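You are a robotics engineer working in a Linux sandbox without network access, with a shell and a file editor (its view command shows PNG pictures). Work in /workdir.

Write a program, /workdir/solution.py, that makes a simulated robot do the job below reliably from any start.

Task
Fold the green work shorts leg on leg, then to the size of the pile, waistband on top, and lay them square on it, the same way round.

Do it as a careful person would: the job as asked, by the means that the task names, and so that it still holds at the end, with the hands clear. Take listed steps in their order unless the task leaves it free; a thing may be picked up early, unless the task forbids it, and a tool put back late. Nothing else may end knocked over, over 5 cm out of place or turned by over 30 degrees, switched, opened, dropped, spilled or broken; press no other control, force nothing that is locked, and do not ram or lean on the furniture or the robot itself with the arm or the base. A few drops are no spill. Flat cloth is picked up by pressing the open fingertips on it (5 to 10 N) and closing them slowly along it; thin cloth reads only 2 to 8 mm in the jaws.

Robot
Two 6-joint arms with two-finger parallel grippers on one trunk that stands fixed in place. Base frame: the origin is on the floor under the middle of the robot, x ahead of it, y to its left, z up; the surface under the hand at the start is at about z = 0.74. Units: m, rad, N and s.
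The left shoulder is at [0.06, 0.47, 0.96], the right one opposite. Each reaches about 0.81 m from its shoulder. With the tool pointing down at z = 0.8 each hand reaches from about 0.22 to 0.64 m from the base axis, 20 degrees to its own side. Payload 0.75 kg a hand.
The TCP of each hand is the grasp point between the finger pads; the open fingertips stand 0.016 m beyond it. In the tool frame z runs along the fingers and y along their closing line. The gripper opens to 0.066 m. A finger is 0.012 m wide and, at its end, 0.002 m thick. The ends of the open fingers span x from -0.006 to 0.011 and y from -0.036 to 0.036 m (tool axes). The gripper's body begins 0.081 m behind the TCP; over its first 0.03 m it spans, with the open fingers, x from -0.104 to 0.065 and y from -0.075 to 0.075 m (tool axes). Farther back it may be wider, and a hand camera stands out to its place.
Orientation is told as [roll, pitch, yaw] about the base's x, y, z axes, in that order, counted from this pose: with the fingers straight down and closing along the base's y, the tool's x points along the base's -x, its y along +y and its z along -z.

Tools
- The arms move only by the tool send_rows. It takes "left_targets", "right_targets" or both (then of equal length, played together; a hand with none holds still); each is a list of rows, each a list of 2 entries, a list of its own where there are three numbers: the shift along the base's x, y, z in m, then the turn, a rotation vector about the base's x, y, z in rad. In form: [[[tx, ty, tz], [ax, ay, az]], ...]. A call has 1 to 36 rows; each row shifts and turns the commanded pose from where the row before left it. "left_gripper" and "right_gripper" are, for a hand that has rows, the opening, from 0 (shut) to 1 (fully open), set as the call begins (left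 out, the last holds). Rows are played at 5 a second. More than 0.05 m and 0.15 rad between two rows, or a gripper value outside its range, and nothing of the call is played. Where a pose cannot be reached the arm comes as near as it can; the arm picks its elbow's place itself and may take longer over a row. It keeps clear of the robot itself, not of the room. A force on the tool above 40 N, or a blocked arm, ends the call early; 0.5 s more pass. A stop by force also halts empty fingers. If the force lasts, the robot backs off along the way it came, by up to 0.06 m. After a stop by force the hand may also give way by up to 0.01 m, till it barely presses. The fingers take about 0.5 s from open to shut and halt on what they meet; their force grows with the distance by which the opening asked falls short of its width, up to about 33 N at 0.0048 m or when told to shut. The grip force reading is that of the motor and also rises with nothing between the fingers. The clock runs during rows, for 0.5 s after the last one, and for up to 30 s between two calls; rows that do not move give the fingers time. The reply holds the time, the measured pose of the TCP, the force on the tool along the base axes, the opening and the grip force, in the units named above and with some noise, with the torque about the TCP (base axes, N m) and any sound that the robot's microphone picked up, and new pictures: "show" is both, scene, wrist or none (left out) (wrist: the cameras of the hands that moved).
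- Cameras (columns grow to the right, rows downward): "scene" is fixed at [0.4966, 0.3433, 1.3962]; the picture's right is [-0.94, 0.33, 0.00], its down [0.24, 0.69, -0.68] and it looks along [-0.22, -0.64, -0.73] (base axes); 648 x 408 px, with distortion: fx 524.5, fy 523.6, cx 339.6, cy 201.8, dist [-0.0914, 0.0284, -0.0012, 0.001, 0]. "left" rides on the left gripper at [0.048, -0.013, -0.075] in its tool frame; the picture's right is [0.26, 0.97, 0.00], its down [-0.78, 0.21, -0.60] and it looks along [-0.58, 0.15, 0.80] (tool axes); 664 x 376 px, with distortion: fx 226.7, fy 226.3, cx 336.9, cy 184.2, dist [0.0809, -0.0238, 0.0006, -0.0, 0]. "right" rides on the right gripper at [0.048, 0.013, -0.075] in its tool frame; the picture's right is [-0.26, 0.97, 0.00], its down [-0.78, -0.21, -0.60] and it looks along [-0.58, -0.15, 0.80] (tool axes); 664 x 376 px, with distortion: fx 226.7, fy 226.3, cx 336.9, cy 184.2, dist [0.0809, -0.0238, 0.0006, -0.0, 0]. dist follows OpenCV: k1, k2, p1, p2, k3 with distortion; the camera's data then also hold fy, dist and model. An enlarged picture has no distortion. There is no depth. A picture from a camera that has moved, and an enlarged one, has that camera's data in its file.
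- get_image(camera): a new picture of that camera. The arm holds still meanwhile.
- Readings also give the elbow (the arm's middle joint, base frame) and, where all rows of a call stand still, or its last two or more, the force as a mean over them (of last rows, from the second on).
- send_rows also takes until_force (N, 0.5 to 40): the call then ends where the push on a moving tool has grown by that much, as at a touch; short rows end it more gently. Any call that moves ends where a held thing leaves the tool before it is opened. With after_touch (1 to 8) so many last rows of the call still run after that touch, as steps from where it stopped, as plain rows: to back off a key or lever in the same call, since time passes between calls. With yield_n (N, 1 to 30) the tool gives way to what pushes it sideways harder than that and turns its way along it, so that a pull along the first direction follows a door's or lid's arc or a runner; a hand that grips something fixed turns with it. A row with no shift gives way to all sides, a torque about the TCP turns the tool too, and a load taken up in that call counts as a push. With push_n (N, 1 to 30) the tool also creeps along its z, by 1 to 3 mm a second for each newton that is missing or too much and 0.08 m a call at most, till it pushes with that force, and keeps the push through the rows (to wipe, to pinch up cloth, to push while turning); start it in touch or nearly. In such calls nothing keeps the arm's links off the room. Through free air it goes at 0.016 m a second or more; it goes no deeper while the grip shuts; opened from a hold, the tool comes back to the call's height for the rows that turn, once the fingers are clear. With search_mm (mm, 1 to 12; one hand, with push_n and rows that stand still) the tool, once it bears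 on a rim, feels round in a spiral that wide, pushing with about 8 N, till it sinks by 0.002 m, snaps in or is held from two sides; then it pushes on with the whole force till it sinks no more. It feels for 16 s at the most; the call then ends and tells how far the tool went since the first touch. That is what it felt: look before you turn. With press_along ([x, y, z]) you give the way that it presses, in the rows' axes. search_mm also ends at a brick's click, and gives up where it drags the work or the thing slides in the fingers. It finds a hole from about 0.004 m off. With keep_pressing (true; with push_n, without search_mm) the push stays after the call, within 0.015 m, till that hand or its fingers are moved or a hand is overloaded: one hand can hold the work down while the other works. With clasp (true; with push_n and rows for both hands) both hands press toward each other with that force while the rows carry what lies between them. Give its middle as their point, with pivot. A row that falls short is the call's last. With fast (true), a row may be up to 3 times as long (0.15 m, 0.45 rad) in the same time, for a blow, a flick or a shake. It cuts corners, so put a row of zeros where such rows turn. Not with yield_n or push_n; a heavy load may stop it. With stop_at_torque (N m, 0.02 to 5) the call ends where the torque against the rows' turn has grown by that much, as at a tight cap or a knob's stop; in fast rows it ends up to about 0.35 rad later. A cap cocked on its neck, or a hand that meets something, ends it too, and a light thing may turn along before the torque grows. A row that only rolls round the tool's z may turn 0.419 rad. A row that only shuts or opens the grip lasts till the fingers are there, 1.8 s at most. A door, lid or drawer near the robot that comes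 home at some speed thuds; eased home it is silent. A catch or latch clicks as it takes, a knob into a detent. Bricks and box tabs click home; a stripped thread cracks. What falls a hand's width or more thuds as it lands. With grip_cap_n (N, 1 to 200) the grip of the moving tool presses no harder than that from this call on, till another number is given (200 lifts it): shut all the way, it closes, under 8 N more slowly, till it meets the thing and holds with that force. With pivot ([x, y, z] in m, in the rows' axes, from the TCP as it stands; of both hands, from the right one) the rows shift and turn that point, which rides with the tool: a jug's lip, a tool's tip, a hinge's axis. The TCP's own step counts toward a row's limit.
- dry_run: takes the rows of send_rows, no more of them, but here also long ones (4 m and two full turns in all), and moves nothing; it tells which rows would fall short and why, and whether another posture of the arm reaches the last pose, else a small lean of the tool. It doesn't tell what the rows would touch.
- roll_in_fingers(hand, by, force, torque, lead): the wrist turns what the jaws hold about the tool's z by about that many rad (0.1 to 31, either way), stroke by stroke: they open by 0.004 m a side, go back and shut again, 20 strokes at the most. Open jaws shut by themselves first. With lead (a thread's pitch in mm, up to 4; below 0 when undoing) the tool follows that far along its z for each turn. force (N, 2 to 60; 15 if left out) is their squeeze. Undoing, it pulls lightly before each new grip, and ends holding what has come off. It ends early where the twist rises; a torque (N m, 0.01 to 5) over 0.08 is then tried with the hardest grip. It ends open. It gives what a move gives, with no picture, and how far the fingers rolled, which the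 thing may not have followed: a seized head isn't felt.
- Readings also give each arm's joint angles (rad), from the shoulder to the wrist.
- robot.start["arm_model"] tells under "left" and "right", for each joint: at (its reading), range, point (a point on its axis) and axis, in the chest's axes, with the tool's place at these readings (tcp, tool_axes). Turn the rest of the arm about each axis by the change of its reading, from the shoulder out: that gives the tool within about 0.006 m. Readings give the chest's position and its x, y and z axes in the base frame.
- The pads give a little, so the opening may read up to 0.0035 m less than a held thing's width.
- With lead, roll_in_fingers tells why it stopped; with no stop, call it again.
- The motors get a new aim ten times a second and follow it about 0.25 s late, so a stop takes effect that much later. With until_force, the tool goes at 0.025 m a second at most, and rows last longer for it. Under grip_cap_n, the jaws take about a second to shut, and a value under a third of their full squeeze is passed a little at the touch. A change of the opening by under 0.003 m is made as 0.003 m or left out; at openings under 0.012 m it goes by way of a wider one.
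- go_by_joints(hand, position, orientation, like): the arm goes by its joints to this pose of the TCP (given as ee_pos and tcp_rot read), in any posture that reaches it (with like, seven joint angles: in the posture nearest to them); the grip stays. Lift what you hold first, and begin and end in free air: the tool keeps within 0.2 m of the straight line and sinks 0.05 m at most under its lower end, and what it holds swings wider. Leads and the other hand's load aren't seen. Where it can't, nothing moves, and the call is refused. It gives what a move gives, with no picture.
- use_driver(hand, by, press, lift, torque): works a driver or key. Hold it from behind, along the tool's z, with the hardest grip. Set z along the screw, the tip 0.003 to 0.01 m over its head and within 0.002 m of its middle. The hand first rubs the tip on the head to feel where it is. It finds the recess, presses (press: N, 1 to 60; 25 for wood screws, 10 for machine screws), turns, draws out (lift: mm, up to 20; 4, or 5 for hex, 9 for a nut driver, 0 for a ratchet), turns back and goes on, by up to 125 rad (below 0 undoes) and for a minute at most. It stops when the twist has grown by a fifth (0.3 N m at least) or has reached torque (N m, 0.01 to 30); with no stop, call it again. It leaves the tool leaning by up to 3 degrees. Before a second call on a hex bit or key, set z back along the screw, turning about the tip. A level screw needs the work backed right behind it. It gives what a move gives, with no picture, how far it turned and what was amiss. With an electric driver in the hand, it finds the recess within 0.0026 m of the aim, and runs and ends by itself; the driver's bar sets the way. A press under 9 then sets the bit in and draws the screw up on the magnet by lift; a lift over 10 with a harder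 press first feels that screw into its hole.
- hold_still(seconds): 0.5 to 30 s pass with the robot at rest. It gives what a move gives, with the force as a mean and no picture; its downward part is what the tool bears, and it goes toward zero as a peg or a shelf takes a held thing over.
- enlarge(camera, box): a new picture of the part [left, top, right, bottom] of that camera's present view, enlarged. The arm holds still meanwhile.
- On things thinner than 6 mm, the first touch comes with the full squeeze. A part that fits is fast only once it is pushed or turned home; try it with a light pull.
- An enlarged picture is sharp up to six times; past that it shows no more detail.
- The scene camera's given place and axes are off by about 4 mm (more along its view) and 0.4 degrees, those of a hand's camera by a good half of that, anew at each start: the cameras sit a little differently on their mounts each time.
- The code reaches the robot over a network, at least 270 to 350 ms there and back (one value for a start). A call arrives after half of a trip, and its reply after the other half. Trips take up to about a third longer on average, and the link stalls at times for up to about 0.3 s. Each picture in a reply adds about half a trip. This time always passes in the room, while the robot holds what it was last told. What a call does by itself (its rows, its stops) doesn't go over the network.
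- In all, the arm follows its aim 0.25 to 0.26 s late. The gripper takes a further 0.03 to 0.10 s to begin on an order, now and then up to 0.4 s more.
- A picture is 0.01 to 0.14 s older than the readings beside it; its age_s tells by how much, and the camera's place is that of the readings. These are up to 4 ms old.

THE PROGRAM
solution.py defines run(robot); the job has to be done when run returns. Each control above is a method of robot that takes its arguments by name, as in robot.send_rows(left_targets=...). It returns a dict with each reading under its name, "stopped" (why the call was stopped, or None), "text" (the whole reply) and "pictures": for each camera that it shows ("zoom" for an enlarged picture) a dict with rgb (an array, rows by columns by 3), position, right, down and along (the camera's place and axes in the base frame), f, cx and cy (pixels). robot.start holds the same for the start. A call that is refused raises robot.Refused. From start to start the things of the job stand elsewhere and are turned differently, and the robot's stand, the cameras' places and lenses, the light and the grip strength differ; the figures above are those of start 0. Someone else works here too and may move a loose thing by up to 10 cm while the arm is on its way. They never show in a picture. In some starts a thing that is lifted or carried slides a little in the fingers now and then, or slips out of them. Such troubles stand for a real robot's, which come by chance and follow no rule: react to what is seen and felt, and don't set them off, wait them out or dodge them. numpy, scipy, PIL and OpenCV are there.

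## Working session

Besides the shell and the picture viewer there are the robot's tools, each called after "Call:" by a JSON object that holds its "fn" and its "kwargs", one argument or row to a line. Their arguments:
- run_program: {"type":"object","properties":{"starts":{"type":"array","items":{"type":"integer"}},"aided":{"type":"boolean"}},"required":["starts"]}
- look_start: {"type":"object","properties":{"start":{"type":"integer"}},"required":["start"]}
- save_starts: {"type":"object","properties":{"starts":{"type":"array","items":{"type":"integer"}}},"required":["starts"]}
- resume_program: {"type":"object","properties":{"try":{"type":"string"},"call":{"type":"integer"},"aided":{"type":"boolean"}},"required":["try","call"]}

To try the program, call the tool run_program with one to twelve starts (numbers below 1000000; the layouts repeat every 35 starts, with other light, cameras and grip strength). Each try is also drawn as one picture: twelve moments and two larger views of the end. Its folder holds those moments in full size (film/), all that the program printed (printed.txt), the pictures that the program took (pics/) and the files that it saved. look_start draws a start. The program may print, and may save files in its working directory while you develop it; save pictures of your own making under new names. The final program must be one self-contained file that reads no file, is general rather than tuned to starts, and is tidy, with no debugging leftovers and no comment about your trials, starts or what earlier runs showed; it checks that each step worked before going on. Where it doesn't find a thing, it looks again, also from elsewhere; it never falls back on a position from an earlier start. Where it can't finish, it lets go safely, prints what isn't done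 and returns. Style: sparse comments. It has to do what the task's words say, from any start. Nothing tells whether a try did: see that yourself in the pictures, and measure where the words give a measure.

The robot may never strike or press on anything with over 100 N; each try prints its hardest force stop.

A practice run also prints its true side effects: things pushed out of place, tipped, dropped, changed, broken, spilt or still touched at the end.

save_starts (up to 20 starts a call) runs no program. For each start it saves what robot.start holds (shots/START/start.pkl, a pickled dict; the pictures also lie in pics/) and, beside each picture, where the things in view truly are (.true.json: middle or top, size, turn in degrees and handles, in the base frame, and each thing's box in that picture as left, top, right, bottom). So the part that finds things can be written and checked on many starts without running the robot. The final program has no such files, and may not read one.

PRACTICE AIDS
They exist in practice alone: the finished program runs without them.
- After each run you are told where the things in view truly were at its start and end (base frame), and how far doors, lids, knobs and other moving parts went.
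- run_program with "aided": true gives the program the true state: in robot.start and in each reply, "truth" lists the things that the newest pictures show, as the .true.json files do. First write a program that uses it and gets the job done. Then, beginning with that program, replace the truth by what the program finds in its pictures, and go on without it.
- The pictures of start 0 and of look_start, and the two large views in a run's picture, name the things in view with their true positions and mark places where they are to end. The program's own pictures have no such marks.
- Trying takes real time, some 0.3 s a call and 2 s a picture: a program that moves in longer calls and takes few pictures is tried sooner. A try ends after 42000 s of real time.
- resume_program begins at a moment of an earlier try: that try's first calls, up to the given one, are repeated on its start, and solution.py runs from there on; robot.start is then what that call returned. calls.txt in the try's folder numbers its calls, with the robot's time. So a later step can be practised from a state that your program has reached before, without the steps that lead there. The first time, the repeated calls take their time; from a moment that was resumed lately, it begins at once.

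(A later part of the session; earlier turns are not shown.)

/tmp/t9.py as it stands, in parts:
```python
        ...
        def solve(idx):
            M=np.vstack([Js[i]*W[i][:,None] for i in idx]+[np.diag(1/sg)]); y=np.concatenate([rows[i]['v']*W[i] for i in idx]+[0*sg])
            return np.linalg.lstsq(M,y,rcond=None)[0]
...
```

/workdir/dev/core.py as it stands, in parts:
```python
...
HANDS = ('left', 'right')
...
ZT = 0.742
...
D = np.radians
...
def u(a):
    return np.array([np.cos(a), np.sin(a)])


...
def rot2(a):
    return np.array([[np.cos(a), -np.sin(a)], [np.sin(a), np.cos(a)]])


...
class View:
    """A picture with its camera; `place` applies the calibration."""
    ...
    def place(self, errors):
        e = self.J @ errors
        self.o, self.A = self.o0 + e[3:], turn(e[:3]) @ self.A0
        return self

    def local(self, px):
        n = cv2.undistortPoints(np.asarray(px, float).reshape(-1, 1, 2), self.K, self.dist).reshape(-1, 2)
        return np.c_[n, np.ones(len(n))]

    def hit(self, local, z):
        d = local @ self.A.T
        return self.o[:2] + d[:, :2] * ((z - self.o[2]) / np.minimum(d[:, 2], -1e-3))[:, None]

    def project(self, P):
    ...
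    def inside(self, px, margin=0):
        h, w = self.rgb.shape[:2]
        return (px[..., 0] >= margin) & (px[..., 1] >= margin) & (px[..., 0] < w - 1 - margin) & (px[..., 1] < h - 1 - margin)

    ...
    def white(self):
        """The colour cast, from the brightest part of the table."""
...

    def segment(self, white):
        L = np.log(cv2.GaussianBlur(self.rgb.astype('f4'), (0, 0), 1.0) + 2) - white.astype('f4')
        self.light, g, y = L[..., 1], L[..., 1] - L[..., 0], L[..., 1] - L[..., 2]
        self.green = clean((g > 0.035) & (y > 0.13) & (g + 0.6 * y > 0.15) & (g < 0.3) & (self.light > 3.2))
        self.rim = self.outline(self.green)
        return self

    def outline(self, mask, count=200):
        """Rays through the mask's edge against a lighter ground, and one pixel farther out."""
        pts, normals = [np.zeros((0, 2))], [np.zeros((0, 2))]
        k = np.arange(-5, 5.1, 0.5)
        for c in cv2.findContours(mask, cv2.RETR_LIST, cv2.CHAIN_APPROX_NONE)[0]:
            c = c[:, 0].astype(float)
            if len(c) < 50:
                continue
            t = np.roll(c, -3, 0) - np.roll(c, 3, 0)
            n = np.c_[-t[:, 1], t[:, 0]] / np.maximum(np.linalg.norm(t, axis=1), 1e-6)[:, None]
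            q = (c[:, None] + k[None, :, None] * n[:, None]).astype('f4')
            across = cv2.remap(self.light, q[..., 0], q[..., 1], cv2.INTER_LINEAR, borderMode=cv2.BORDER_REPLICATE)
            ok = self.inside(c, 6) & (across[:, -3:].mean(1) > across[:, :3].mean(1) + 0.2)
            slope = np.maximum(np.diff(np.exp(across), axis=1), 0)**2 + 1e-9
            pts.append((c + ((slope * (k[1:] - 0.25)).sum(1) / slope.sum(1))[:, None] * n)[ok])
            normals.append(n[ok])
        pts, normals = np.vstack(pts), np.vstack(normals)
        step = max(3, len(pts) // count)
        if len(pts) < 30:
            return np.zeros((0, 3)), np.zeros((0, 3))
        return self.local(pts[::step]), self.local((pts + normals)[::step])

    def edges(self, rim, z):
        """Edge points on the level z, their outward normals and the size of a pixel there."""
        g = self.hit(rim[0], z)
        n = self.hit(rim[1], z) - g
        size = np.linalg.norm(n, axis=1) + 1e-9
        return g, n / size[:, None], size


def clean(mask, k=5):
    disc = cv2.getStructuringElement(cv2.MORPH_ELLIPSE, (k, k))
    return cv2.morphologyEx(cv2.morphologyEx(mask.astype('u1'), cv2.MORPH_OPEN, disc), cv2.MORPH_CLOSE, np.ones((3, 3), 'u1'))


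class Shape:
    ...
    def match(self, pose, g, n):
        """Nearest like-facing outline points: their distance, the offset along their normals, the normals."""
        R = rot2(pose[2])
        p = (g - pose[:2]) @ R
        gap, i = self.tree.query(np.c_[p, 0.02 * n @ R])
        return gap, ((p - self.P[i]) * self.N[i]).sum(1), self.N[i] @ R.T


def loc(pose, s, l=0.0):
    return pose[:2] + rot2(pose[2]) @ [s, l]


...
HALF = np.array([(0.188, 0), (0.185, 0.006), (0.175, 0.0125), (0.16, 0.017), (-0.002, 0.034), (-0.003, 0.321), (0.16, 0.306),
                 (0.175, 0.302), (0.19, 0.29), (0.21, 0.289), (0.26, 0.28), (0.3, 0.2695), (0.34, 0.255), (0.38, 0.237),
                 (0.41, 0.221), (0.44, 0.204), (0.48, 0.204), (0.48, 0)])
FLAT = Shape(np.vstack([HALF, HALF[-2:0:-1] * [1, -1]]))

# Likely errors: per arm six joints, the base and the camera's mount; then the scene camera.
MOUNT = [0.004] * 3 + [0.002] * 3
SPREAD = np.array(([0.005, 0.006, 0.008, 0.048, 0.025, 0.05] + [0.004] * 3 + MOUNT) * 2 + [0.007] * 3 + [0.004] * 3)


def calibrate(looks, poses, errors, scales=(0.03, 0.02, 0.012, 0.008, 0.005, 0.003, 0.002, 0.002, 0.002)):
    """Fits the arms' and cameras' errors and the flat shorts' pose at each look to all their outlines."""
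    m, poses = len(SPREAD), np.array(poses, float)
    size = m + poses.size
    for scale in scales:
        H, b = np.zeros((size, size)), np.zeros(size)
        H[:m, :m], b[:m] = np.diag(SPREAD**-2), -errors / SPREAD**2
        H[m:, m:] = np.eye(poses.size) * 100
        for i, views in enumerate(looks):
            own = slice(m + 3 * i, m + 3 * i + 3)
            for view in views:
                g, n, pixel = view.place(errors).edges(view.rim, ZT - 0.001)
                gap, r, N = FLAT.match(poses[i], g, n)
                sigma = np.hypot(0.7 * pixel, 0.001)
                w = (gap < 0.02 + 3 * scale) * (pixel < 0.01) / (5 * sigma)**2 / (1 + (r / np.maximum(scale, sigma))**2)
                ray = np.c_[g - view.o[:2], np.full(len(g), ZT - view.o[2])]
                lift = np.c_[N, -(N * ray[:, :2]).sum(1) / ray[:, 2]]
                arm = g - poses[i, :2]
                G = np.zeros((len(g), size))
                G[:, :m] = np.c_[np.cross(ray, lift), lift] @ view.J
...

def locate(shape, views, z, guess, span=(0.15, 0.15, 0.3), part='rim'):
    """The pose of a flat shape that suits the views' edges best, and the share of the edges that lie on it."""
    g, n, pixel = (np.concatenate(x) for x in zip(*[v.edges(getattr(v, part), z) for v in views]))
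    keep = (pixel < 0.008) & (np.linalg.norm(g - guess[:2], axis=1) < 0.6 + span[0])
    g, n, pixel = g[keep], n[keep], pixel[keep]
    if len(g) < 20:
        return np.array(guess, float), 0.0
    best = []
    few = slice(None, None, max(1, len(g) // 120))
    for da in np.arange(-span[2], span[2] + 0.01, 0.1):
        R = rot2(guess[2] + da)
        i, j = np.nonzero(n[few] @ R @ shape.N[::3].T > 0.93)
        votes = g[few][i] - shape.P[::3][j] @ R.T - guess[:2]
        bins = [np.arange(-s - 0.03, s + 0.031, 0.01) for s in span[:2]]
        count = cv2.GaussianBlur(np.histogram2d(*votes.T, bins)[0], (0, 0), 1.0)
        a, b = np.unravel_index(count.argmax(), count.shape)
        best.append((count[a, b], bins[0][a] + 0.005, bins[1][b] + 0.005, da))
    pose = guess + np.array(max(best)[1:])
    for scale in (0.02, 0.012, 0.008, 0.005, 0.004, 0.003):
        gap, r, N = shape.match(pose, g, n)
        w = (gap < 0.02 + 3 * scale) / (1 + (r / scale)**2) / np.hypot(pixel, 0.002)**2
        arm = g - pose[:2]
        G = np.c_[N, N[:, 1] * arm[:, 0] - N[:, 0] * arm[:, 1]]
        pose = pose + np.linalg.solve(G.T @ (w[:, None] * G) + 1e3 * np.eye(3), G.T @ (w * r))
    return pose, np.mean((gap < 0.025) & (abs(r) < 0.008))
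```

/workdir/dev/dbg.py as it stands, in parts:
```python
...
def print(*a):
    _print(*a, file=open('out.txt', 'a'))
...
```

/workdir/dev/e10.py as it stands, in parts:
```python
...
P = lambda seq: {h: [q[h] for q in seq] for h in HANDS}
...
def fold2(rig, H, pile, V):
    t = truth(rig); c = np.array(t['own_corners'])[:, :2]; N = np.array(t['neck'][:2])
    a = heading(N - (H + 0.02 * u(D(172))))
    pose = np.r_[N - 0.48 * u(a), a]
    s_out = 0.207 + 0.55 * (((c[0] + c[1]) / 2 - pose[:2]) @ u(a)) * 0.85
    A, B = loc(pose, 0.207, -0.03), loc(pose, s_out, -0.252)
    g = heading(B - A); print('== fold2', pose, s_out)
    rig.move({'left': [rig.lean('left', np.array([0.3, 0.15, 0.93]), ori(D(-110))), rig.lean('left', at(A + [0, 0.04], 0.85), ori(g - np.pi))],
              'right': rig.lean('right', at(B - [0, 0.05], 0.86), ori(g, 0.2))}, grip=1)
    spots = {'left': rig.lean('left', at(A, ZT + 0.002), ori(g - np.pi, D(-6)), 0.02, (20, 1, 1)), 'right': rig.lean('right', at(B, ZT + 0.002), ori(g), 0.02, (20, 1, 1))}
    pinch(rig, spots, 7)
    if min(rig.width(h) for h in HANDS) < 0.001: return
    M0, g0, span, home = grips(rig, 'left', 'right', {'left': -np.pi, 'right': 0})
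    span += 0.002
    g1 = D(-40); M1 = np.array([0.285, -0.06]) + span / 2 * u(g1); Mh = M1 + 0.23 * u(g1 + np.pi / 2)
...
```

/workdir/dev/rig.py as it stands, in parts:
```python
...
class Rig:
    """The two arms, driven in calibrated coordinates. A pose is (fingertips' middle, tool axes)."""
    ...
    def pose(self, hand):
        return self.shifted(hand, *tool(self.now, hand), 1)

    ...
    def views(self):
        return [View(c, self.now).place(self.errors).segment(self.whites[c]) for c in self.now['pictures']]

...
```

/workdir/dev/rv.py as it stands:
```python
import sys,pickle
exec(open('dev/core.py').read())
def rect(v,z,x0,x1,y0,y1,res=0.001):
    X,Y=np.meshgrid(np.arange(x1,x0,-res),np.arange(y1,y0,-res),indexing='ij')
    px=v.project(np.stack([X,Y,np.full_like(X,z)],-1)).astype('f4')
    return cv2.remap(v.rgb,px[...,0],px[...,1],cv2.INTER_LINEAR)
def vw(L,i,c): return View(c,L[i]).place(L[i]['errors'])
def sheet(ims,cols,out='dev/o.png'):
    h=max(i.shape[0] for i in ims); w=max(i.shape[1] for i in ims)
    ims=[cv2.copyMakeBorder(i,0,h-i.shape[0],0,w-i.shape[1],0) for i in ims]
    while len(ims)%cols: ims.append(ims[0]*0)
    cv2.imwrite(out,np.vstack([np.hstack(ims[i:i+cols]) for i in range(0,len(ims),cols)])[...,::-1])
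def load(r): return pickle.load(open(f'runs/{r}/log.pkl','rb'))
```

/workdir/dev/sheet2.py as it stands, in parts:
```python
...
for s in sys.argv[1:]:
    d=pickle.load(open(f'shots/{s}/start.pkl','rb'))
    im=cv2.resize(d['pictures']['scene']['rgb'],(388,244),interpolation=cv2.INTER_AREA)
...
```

View /workdir/dev/o.png

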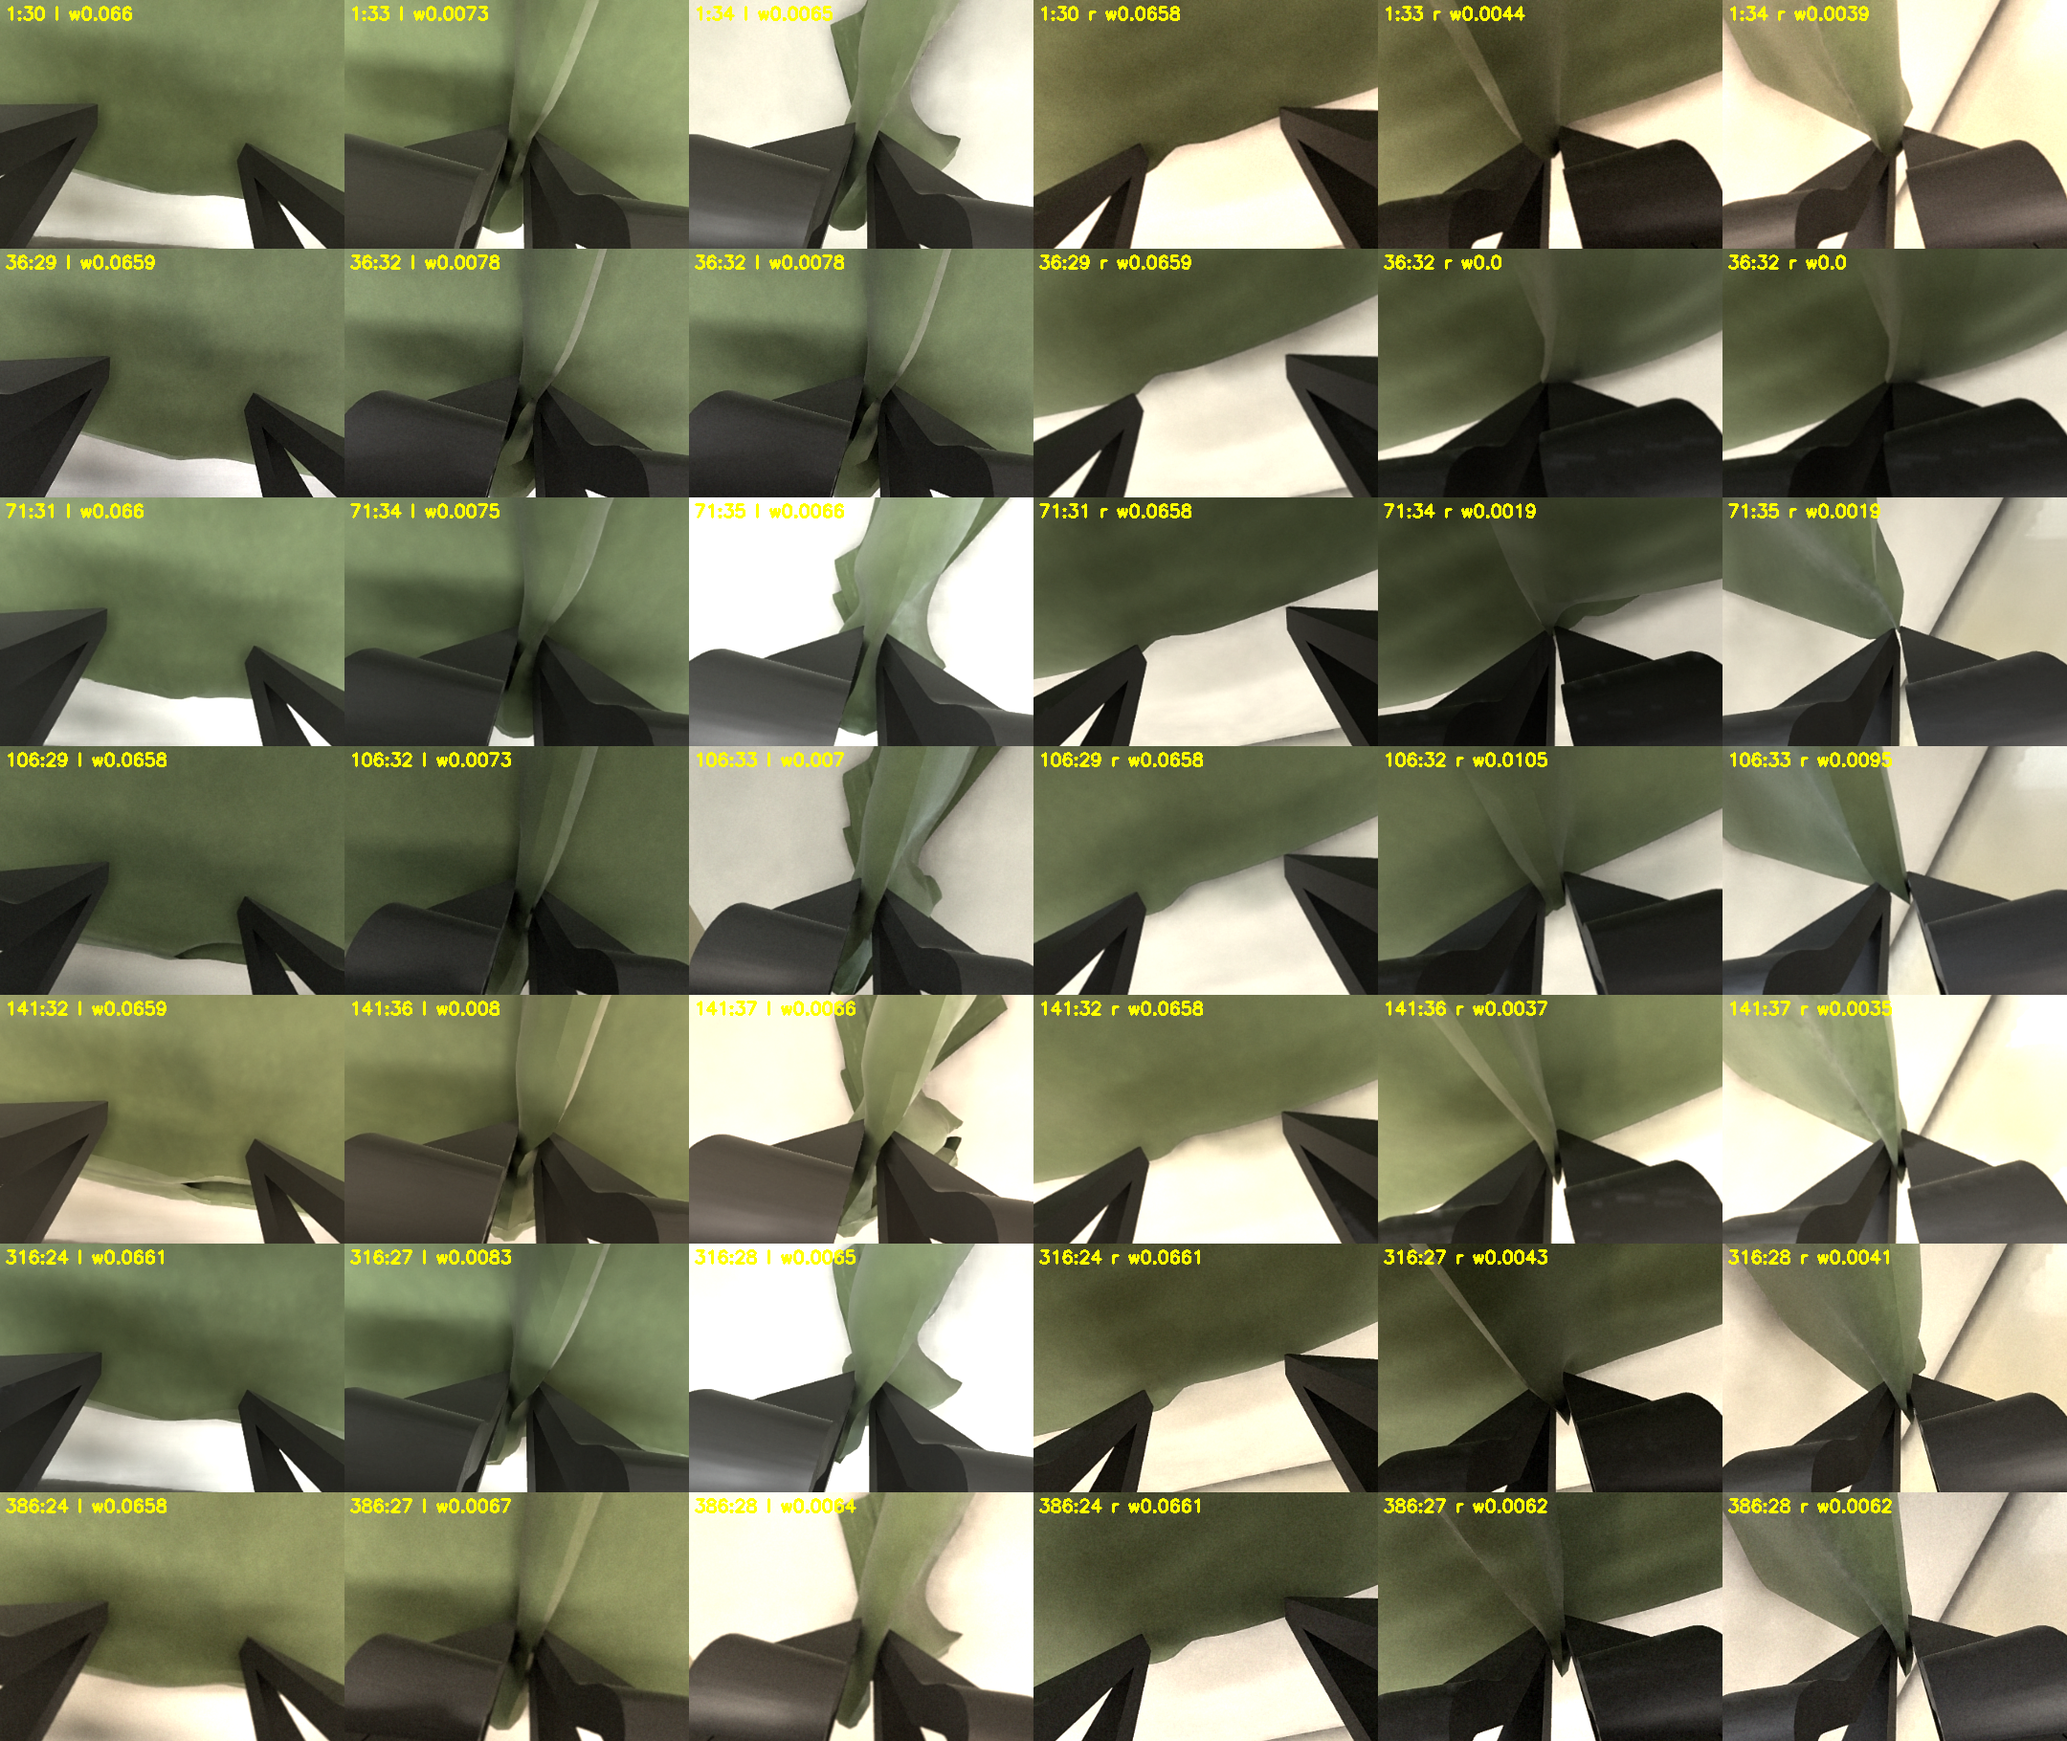

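```bash
cd /workdir; cat > /tmp/c.py <<'EOF'
exec(open('dev/rv.py').read())
import re
def rectp(v,z,pose,h=0.2,res=0.0008):
    S,Lq=np.meshgrid(np.arange(h,-h,-res),np.arange(h,-h,-res),indexing='ij')
    xy=np.stack([S,Lq],-1)@rot2(pose[2]).T+pose[:2]
    px=v.project(np.dstack([xy,np.full_like(S,z)])).astype('f4')
    im=cv2.remap(v.rgb,px[...,0],px[...,1],cv2.INTER_LINEAR)
    im=np.clip(im*1.4,0,255).astype('u1')
    cv2.rectangle(im,(int((h-0.1585)/res),int((h-0.139)/res)),(int((h+0.1585)/res),int((h+0.139)/res)),(255,0,0),1)
    for k in np.arange(-0.2,0.2,0.05):
        for j in np.arange(-0.2,0.2,0.05): cv2.circle(im,(int((h-k)/res),int((h-j)/res)),1,(0,0,255),-1)
    return im
pile=np.array([0.356,-0.491,D(8)]); A=[]
for s in (386,316,1,106):
    r=f'015_start{s}'; L=load(r); txt=open(f'runs/{r}/out.txt').read()
    i=int(re.findall(r'\[(\d+) ',txt[:txt.index('== fold2')])[-1])-1
    A.append(rectp(vw(L,i,'right'),0.772,pile))
    st=pickle.load(open(f'shots/{s}/start.pkl','rb'))
    A.append(rectp(View('right',st).place(L[i]['errors']),0.772,pile))
sheet(A,4)
EOF
python3 /tmp/c.py
```

```text
(no output)
```

View /workdir/dev/o.png

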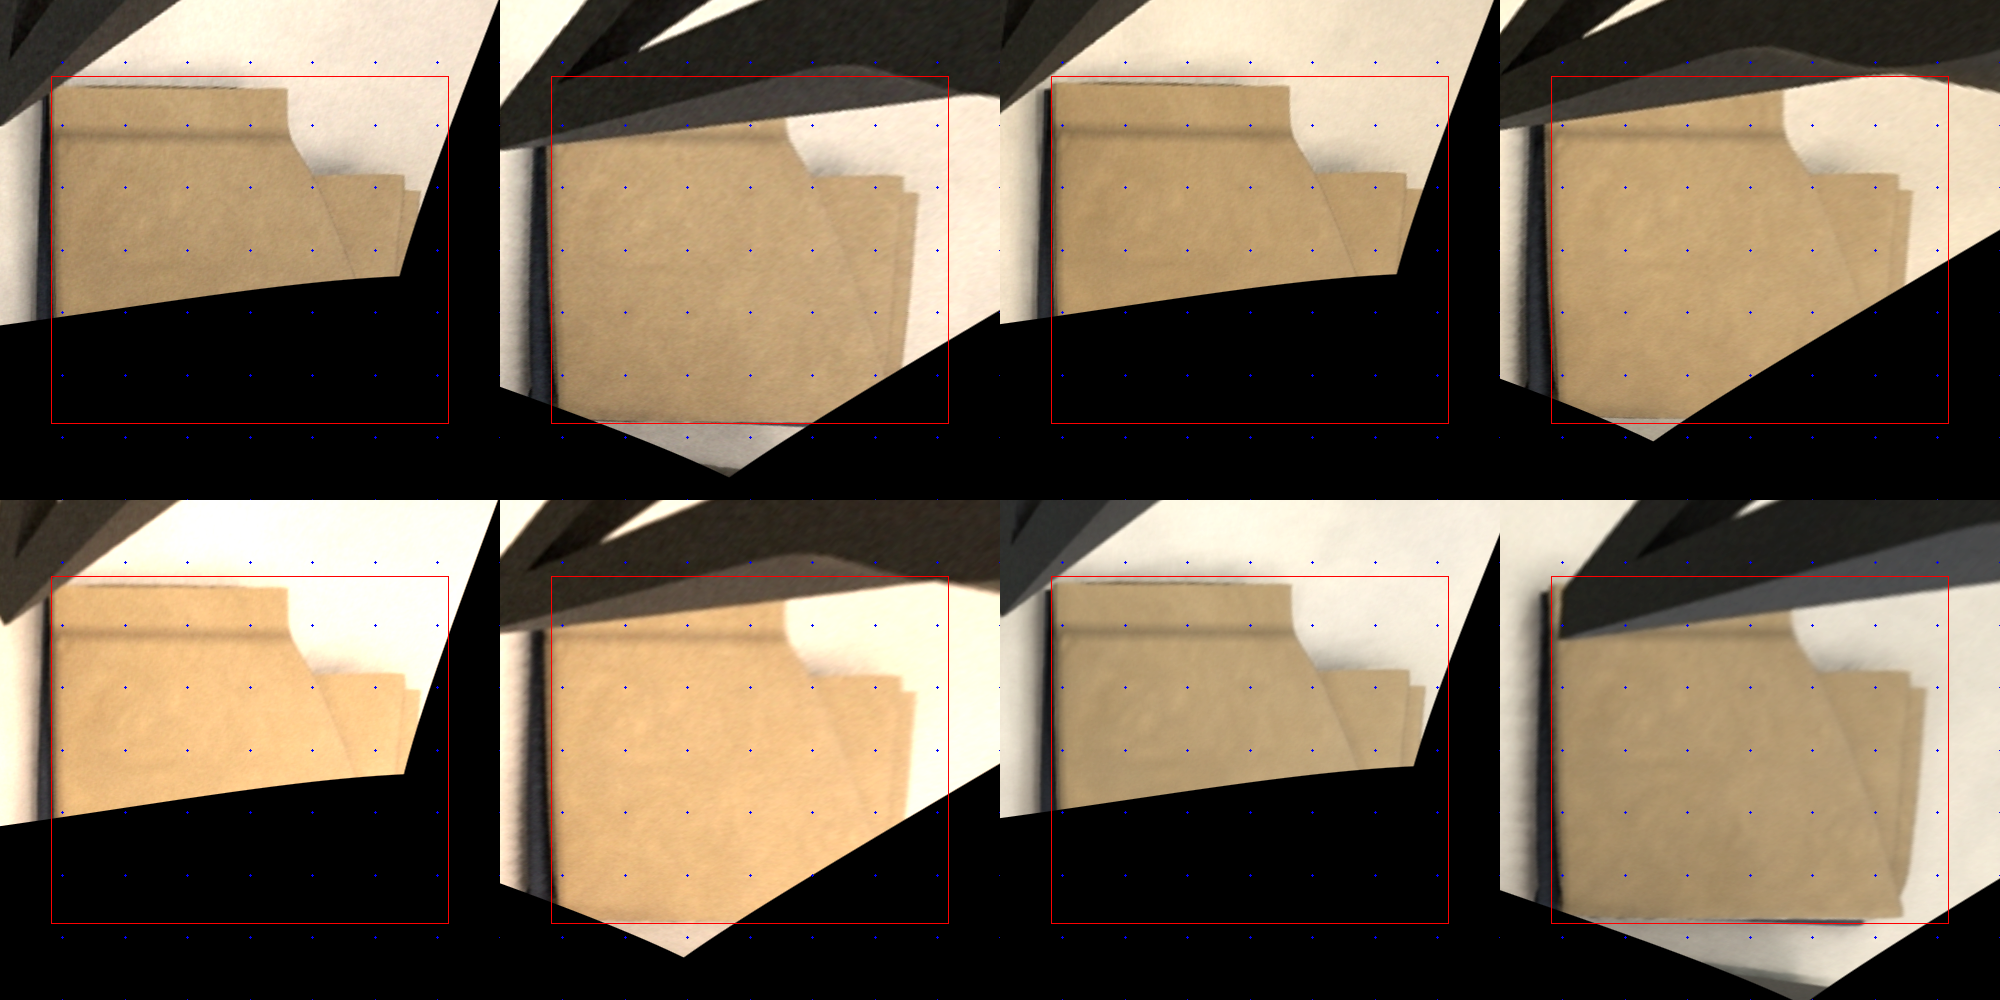

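```bash
cd /workdir; cp dev/core.py dev/core_old.py; python3 - <<'EOF'
s=open('dev/core.py').read()
a=s.index("    def segment(self, white):"); b=s.index("def clean(mask")
s=s[:a]+'''    def segment(self, white):
        L = np.log(cv2.GaussianBlur(self.rgb.astype('f4'), (0, 0), 1.0) + 2) - white.astype('f4')
        self.light, g, y = L[..., 1], L[..., 1] - L[..., 0], L[..., 1] - L[..., 2]
        self.green = clean((g > 0.035) & (y > 0.13) & (g + 0.6 * y > 0.15) & (g < 0.3) & (self.light > 3.2))
        self.tan = clean((g < 0.01) & (y - g > 0.17) & (y > 0.09) & (self.light > 3.9))
        self.rim = self.outline(self.green, np.exp(self.light), 5)
        self.tan_rim = self.outline(self.tan, np.exp(L[..., 2]) - np.exp(L[..., 0]), 12)
        return self

    def outline(self, mask, field, reach):
        """Rays through the mask's edge, where the field rises most and a lighter ground is within reach, and a pixel farther out."""
        pts, normals = [np.zeros((0, 2))], [np.zeros((0, 2))]
        k = np.arange(-5, reach + 0.1, 0.5)
        for c in cv2.findContours(mask, cv2.RETR_LIST, cv2.CHAIN_APPROX_NONE)[0]:
            c = c[:, 0].astype(float)
            if len(c) < 50:
                continue
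            t = np.roll(c, -3, 0) - np.roll(c, 3, 0)
            n = np.c_[-t[:, 1], t[:, 0]] / np.maximum(np.linalg.norm(t, axis=1), 1e-6)[:, None]
            q = (c[:, None] + k[None, :, None] * n[:, None]).astype('f4')
            light, rise = (cv2.remap(f, q[..., 0], q[..., 1], cv2.INTER_LINEAR, borderMode=cv2.BORDER_REPLICATE) for f in (self.light, field))
            ok = self.inside(c, 6) & (light[:, -3:].mean(1) > light[:, :3].mean(1) + 1 / reach)
            slope = np.maximum(np.diff(rise[:, :21], axis=1), 0)**2 + 1e-9
            pts.append((c + ((slope * (k[1:21] - 0.25)).sum(1) / slope.sum(1))[:, None] * n)[ok][::3])
            normals.append(n[ok][::3])
        pts, normals = np.vstack(pts), np.vstack(normals)
        if len(pts) < 10:
            return np.zeros((0, 3)), np.zeros((0, 3))
        return self.local(pts), self.local(pts + normals)

    def edges(self, rim, low, high):
        """Edge points of a slab between two levels, their outward normals and the size of a pixel there."""
        g = self.hit(rim[0], low)
        n = self.hit(rim[1], low) - g
        size = np.linalg.norm(n, axis=1) + 1e-9
        far = ((g - self.o[:2]) * n).sum(1) > 0
        return np.where(far[:, None], self.hit(rim[0], high), g), n / size[:, None], size


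'''+s[b:]
s=s.replace("view.place(errors).edges(view.rim, ZT - 0.001)","view.place(errors).edges(view.rim, ZT - 0.001, ZT - 0.001)")
s=s.replace('''FLAT = Shape(np.vstack([HALF, HALF[-2:0:-1] * [1, -1]]))
''','''FLAT = Shape(np.vstack([HALF, HALF[-2:0:-1] * [1, -1]]))
SEAT = Shape(np.vstack([HALF[8:], HALF[-2:7:-1] * [1, -1]]))
SIDE = {'left': 1, 'right': -1}
LEG = {h: Shape(HALF[:9] * [1, k]) for h, k in SIDE.items()}
HALVED = Shape(HALF * [1, -1])
# Folded shorts, from their middle toward the waistband and toward the centre seam.
FOLDED = Shape([(-0.136, 0.157), (0.134, 0.157), (0.134, -0.036), (0.095, -0.037), (0.06, -0.06), (0.06, -0.133), (0.047, -0.147),
                (-0.1, -0.135), (-0.136, -0.127)])
''')
a=s.index("def locate(")
s=s[:a]+'''def gather(views, low, high, part='rim'):
    """The sharp edge points of several views, with normals and weights."""
    g, n, pixel = (np.concatenate(x) for x in zip(*[v.edges(getattr(v, part), low, high) for v in views]))
    keep = pixel < 0.008
    return g[keep], n[keep], np.hypot(pixel[keep], 0.002)**-2


def refine(shape, edges, pose, scales=(0.02, 0.012, 0.008, 0.005, 0.004, 0.003)):
    g, n, weight = edges
    for scale in scales:
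        gap, r, N = shape.match(pose, g, n)
        w = (gap < 0.015 + 2 * scale) * weight / (1 + (r / scale)**2)
        arm = g - pose[:2]
        G = np.c_[N, N[:, 1] * arm[:, 0] - N[:, 0] * arm[:, 1]]
        pose = pose + np.linalg.solve(G.T @ (w[:, None] * G) + np.diag([3e5, 3e5, 1e4]), G.T @ (w * r))
    return pose


def support(shape, edges, pose, tolerance=0.008):
    """The share of the shape's outline that edges were seen on, and the share of the edges near it that lie on it."""
    g, n, _ = edges
    gap, r, _ = shape.match(pose, g, n)
    on = (gap < 0.025) & (abs(r) < tolerance)
    if not on.any():
        return 0.0, 0.0
    seen = cKDTree((g[on] - pose[:2]) @ rot2(pose[2])).query(shape.P)[0] < tolerance + 0.006
    return seen.mean(), on.sum() / (gap < 0.08).sum()


def locate(shape, edges, guess, span=(0.15, 0.15, 0.3)):
    """The pose within a span of the guess at which the shape suits the edges best."""
    near = np.linalg.norm(edges[0] - guess[:2], axis=1) < np.linalg.norm(shape.P, axis=1).max() + 1.5 * max(span[:2])
    g, n = (x[near][::max(1, near.sum() // 200)] for x in edges[:2])
    best = []
    for da in np.linspace(-span[2], span[2], 1 + 2 * int(np.ceil(span[2] / 0.08))):
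        R = rot2(guess[2] + da)
        i, j = np.nonzero(n @ R @ shape.N[::3].T > 0.93)
        votes = g[i] - shape.P[::3][j] @ R.T - guess[:2]
        bins = [np.arange(-s - 0.03, s + 0.031, 0.01) for s in span[:2]]
        count = cv2.GaussianBlur(np.histogram2d(*votes.T, bins)[0], (0, 0), 1.0)
        a, b = np.unravel_index(count.argmax(), count.shape)
        best.append((count[a, b], bins[0][a] + 0.005, bins[1][b] + 0.005, da))
    poses = [refine(shape, edges, guess + np.array(b[1:])) for b in sorted(best)[-3:]]
    return max(poses, key=lambda pose: support(shape, edges, pose)[0])


def border(edges, point, facing, length, depth=0.04):
    """How far out a straight border lies at the point, and how it is turned; None if too little of it shows."""
    g, n, weight = edges
    p = (g - point) @ rot2(facing)
    keep = (n @ u(facing) > 0.9) & (abs(p[:, 0]) < depth) & (abs(p[:, 1]) < length / 2)
    if keep.sum() < 8 or np.ptp(p[keep, 1]) < 0.3 * length:
        return None
    G, out, line = np.c_[np.ones(keep.sum()), -p[keep, 1]], p[keep, 0], np.array([np.median(p[keep, 0]), 0])
    for scale in (0.015, 0.008, 0.004, 0.003):
        w = weight[keep] / (1 + ((out - G @ line) / scale)**2)
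        line = np.linalg.solve(G.T @ (w[:, None] * G), G.T @ (w * out))
    return line
'''
open('dev/core.py','w').write(s)
EOF
cat > /tmp/c.py <<'EOF'
exec(open('dev/rv.py').read())
import json,glob,time
np.set_printoptions(precision=3,suppress=True)
A=[]
for s in list(range(35))+[36,71,106,141,176,211,246]:
    st=pickle.load(open(f'shots/{s}/start.pkl','rb'))
    t0=time.time()
    V=[View(c,st) for c in st['pictures']]; V=[v.segment(v.white()) for v in V]
    E=gather(V,ZT-0.001,ZT-0.001)
    p=locate(FLAT,E,np.array([0.22,0.04,0]))
    err,ps=calibrate([V],[p],np.zeros(len(SPREAD)))
    V=[v.place(err) for v in V]
    E=gather(V,0.76,0.768,'tan_rim')
    q=locate(FOLDED,E,np.array([0.43,-0.5,0]),(0.2,0.22,0.6))
    T=None
    for f in glob.glob(f'shots/{s%35}/pics/*.true.json'):
        for t in json.load(open(f))['things']:
            if t['name'].startswith('folded') and t['centre'][2]>0.757: T=np.r_[t['centre'][:2],t['yaw']+90]
    sup=support(FOLDED,E,q); q[2]=np.degrees(q[2])
    print(s,ps[0],np.round(support(FLAT,gather(V,ZT,ZT),ps[0]),2),q,np.round(sup,2),'' if T is None else q-T,round(time.time()-t0,1))
EOF
python3 /tmp/c.py
```

```text
0 [ 0.233 -0.077 -0.007] [0.83 0.99] [  0.516  -0.621 -11.679] [0.75 0.86]  0.1
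1 [0.23  0.074 0.023] [1.   0.99] [ 0.353 -0.489  7.996] [0.76 0.82] [-0.003  0.002 -0.004] 0.1
2 [ 0.178  0.017 -0.   ] [0.76 0.99] [ 0.361 -0.544  1.571] [0.53 0.8 ]  0.1
3 [0.181 0.017 0.008] [0.82 0.99] [ 0.494 -0.521 -2.568] [0.51 0.92]  0.1
4 [ 0.177 -0.032  0.005] [0.77 0.99] [ 0.359 -0.551 -6.297] [0.18 0.83]  0.1
5 [0.186 0.025 0.001] [0.82 0.99] [ 0.472 -0.492 19.58 ] [0.62 0.8 ] [-0.007  0.026 -0.42 ] 0.1
6 [ 0.183  0.023 -0.01 ] [0.67 0.99] [ 0.484 -0.492 -6.25 ] [0.75 0.98]  0.1
7 [0.182 0.017 0.011] [0.79 0.99] [ 0.447 -0.527 20.58 ] [0.35 0.82]  0.1
8 [ 0.178  0.017 -0.008] [0.74 0.99] [  0.354  -0.573 -36.611] [0.16 0.45]  0.1
9 [ 0.18   0.026 -0.   ] [0.76 0.99] [ 0.412 -0.526 -5.023] [0.41 0.99]  0.1
10 [ 0.233  0.123 -0.001] [0.89 0.98] [ 0.55  -0.416 17.391] [0.65 0.81]  0.1
11 [ 0.183 -0.036  0.004] [0.81 0.99] [ 0.378 -0.56  -8.736] [0.56 0.97]  0.1
12 [0.176 0.072 0.003] [0.78 0.99] [ 0.434 -0.475  8.179] [0.4  0.97]  0.1
13 [ 0.21   0.095 -0.054] [0.93 0.99] [ 0.48  -0.54  -7.681] [0.56 0.97]  0.1
14 [ 0.179  0.015 -0.002] [0.7  0.98] [ 0.469 -0.514 10.532] [0.14 0.39]  0.1
15 [ 0.178 -0.029 -0.005] [0.76 1.  ] [ 0.384 -0.541  0.585] [0.23 0.88] [-0.004  0.016 -3.415] 0.1
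16 [0.18  0.071 0.005] [0.67 1.  ] [ 0.381 -0.448 20.788] [0.42 0.88] [-0.006  0.018 -1.212] 0.1
17 [0.282 0.115 0.009] [0.99 0.98] [ 0.479 -0.411 -2.621] [0.73 0.86]  0.1
18 [0.177 0.021 0.006] [0.78 1.  ] [ 0.482 -0.471  4.08 ] [0.45 0.92]  0.1
19 [0.281 0.119 0.013] [1.   0.99] [ 0.621 -0.417 -7.744] [0.44 0.5 ]  0.1
20 [ 0.18   0.019 -0.001] [0.77 1.  ] [  0.39   -0.499 -12.885] [0.41 0.94] [-0.004  0.005 -1.885] 0.1
21 [ 0.182 -0.025 -0.008] [0.76 0.99] [  0.495  -0.581 -16.353] [0.38 0.78]  0.1
22 [0.231 0.065 0.004] [0.97 0.99] [ 0.501 -0.486 24.05 ] [0.57 0.79]  0.1
23 [ 0.18  -0.028  0.006] [0.69 0.99] [  0.35   -0.55  -12.032] [0.42 0.91]  0.1
24 [0.278 0.117 0.004] [1.   0.97] [ 0.463 -0.438  0.002] [0.5  0.99] [-0.003  0.002 -1.998] 0.1
25 [ 0.225  0.141 -0.04 ] [0.98 0.99] [ 0.483 -0.432  4.963] [0.47 0.82]  0.1
26 [ 0.235  0.145 -0.041] [0.99 0.99] [ 0.383 -0.428 -2.145] [0.43 1.  ] [-0.007  0.025 -2.145] 0.1
27 [0.178 0.024 0.001] [0.76 0.99] [ 0.37  -0.522  2.442] [0.48 0.93]  0.1
28 [ 0.235  0.024 -0.002] [0.97 0.99] [ 0.356 -0.571 -9.547] [0.52 0.82] [ 0.004  0.006 -2.547] 0.1
29 [0.18  0.021 0.008] [0.74 0.99] [ 0.446 -0.491 14.949] [0.76 0.99] [-0.003  0.008 -2.051] 0.1
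30 [0.228 0.069 0.001] [0.99 1.  ] [ 0.421 -0.446  8.264] [0.5  0.96]  0.1
31 [0.187 0.025 0.003] [0.77 0.99] [ 0.421 -0.485 35.328] [0.15 0.36] [-0.017  0.065 51.328] 0.1
32 [0.18  0.019 0.002] [0.75 0.98] [  0.426  -0.563 -13.279] [0.17 0.63]  0.1
33 [0.178 0.117 0.001] [0.64 0.98] [ 0.354 -0.426  7.977] [0.59 0.85]  0.1
34 [0.214 0.12  0.002] [0.82 0.99] [ 0.494 -0.471  8.116] [0.52 0.86]  0.1
36 [0.229 0.073 0.021] [0.93 0.99] [ 0.35  -0.489  6.28 ] [0.88 0.98] [-0.006  0.002 -1.72 ] 0.1
71 [0.229 0.074 0.025] [0.87 0.98] [ 0.352 -0.487  7.939] [0.64 0.8 ] [-0.004  0.004 -0.061] 0.1
106 [0.23  0.071 0.03 ] [0.94 0.98] [ 0.356 -0.493  6.958] [0.8  0.82] [-0.    -0.002 -1.042] 0.1
141 [0.227 0.074 0.024] [0.98 0.99] [ 0.35  -0.485  7.597] [0.38 0.92] [-0.006  0.006 -0.403] 0.1
176 [0.229 0.074 0.023] [0.91 0.98] [ 0.353 -0.489  7.895] [0.54 0.98] [-0.003  0.002 -0.105] 0.1
211 [0.232 0.075 0.025] [0.9  0.99] [ 0.357 -0.482  6.666] [0.61 0.99] [ 0.001  0.009 -1.334] 0.1
246 [0.228 0.071 0.032] [0.95 0.98] [ 0.356 -0.498  8.256] [0.77 0.81] [-0.    -0.007  0.256] 0.1
```

```bash
cd /workdir; cat > /tmp/c.py <<'EOF'
exec(open('dev/rv.py').read()); exec(open('dev/rig.py').read())
import re
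np.set_printoptions(precision=3,suppress=True,linewidth=200)
class R0:
    def __init__(s,st): s.start=st
for s in (1,36,71,106,141,316,386):
    r=f'015_start{s}'; L=load(r); txt=open(f'runs/{r}/out.txt').read()
    rig=Rig(R0(pickle.load(open(f'shots/{s}/start.pkl','rb')))); rig.errors=L[5]['errors']
    rig.now=L[10]; E=gather(rig.views(),ZT,ZT+0.003)
    pose=np.array([0.23,0.03,D(19)])
    legs={}
    for h,k in SIDE.items():
        g=np.r_[loc(pose,0.188)-0.188*u(pose[2]+k*D(10)),pose[2]+k*D(10)]
        legs[h]=locate(LEG[h],E,g,(0.02,0.02,0.08))
    C={h:loc(legs[h],-0.002,0.034*k) for h,k in SIDE.items()}
    rig.now=L[12]; tip,R=rig.pose('right')
    print(s,[(((C[h]-tip[:2])@rot2(pose[2])),np.degrees(legs[h][2]).round(1),np.round(support(LEG[h],E,legs[h]),2)) for h in HANDS])
EOF
python3 /tmp/c.py
```

```text
1 [(array([-0.017,  0.008]), np.float64(24.4), array([0.32, 0.54])), (array([-0.018,  0.001]), np.float64(12.3), array([0.46, 0.69]))]
36 [(array([-0.017,  0.005]), np.float64(26.0), array([0.31, 0.59])), (array([-0.02 , -0.001]), np.float64(13.0), array([0.46, 0.64]))]
71 [(array([-0.016,  0.005]), np.float64(25.0), array([0.32, 0.61])), (array([-0.018,  0.   ]), np.float64(12.5), array([0.47, 0.65]))]
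106 [(array([-0.018,  0.004]), np.float64(24.9), array([0.3 , 0.57])), (array([-0.019, -0.002]), np.float64(12.4), array([0.44, 0.69]))]
141 [(array([-0.019,  0.006]), np.float64(23.9), array([0.3 , 0.52])), (array([-0.021, -0.001]), np.float64(12.1), array([0.45, 0.71]))]
316 [(array([-0.015,  0.007]), np.float64(23.0), array([0.27, 0.59])), (array([-0.015,  0.   ]), np.float64(11.1), array([0.38, 0.66]))]
386 [(array([-0.014,  0.003]), np.float64(25.4), array([0.29, 0.64])), (array([-0.014,  0.001]), np.float64(11.4), array([0.45, 0.65]))]
```

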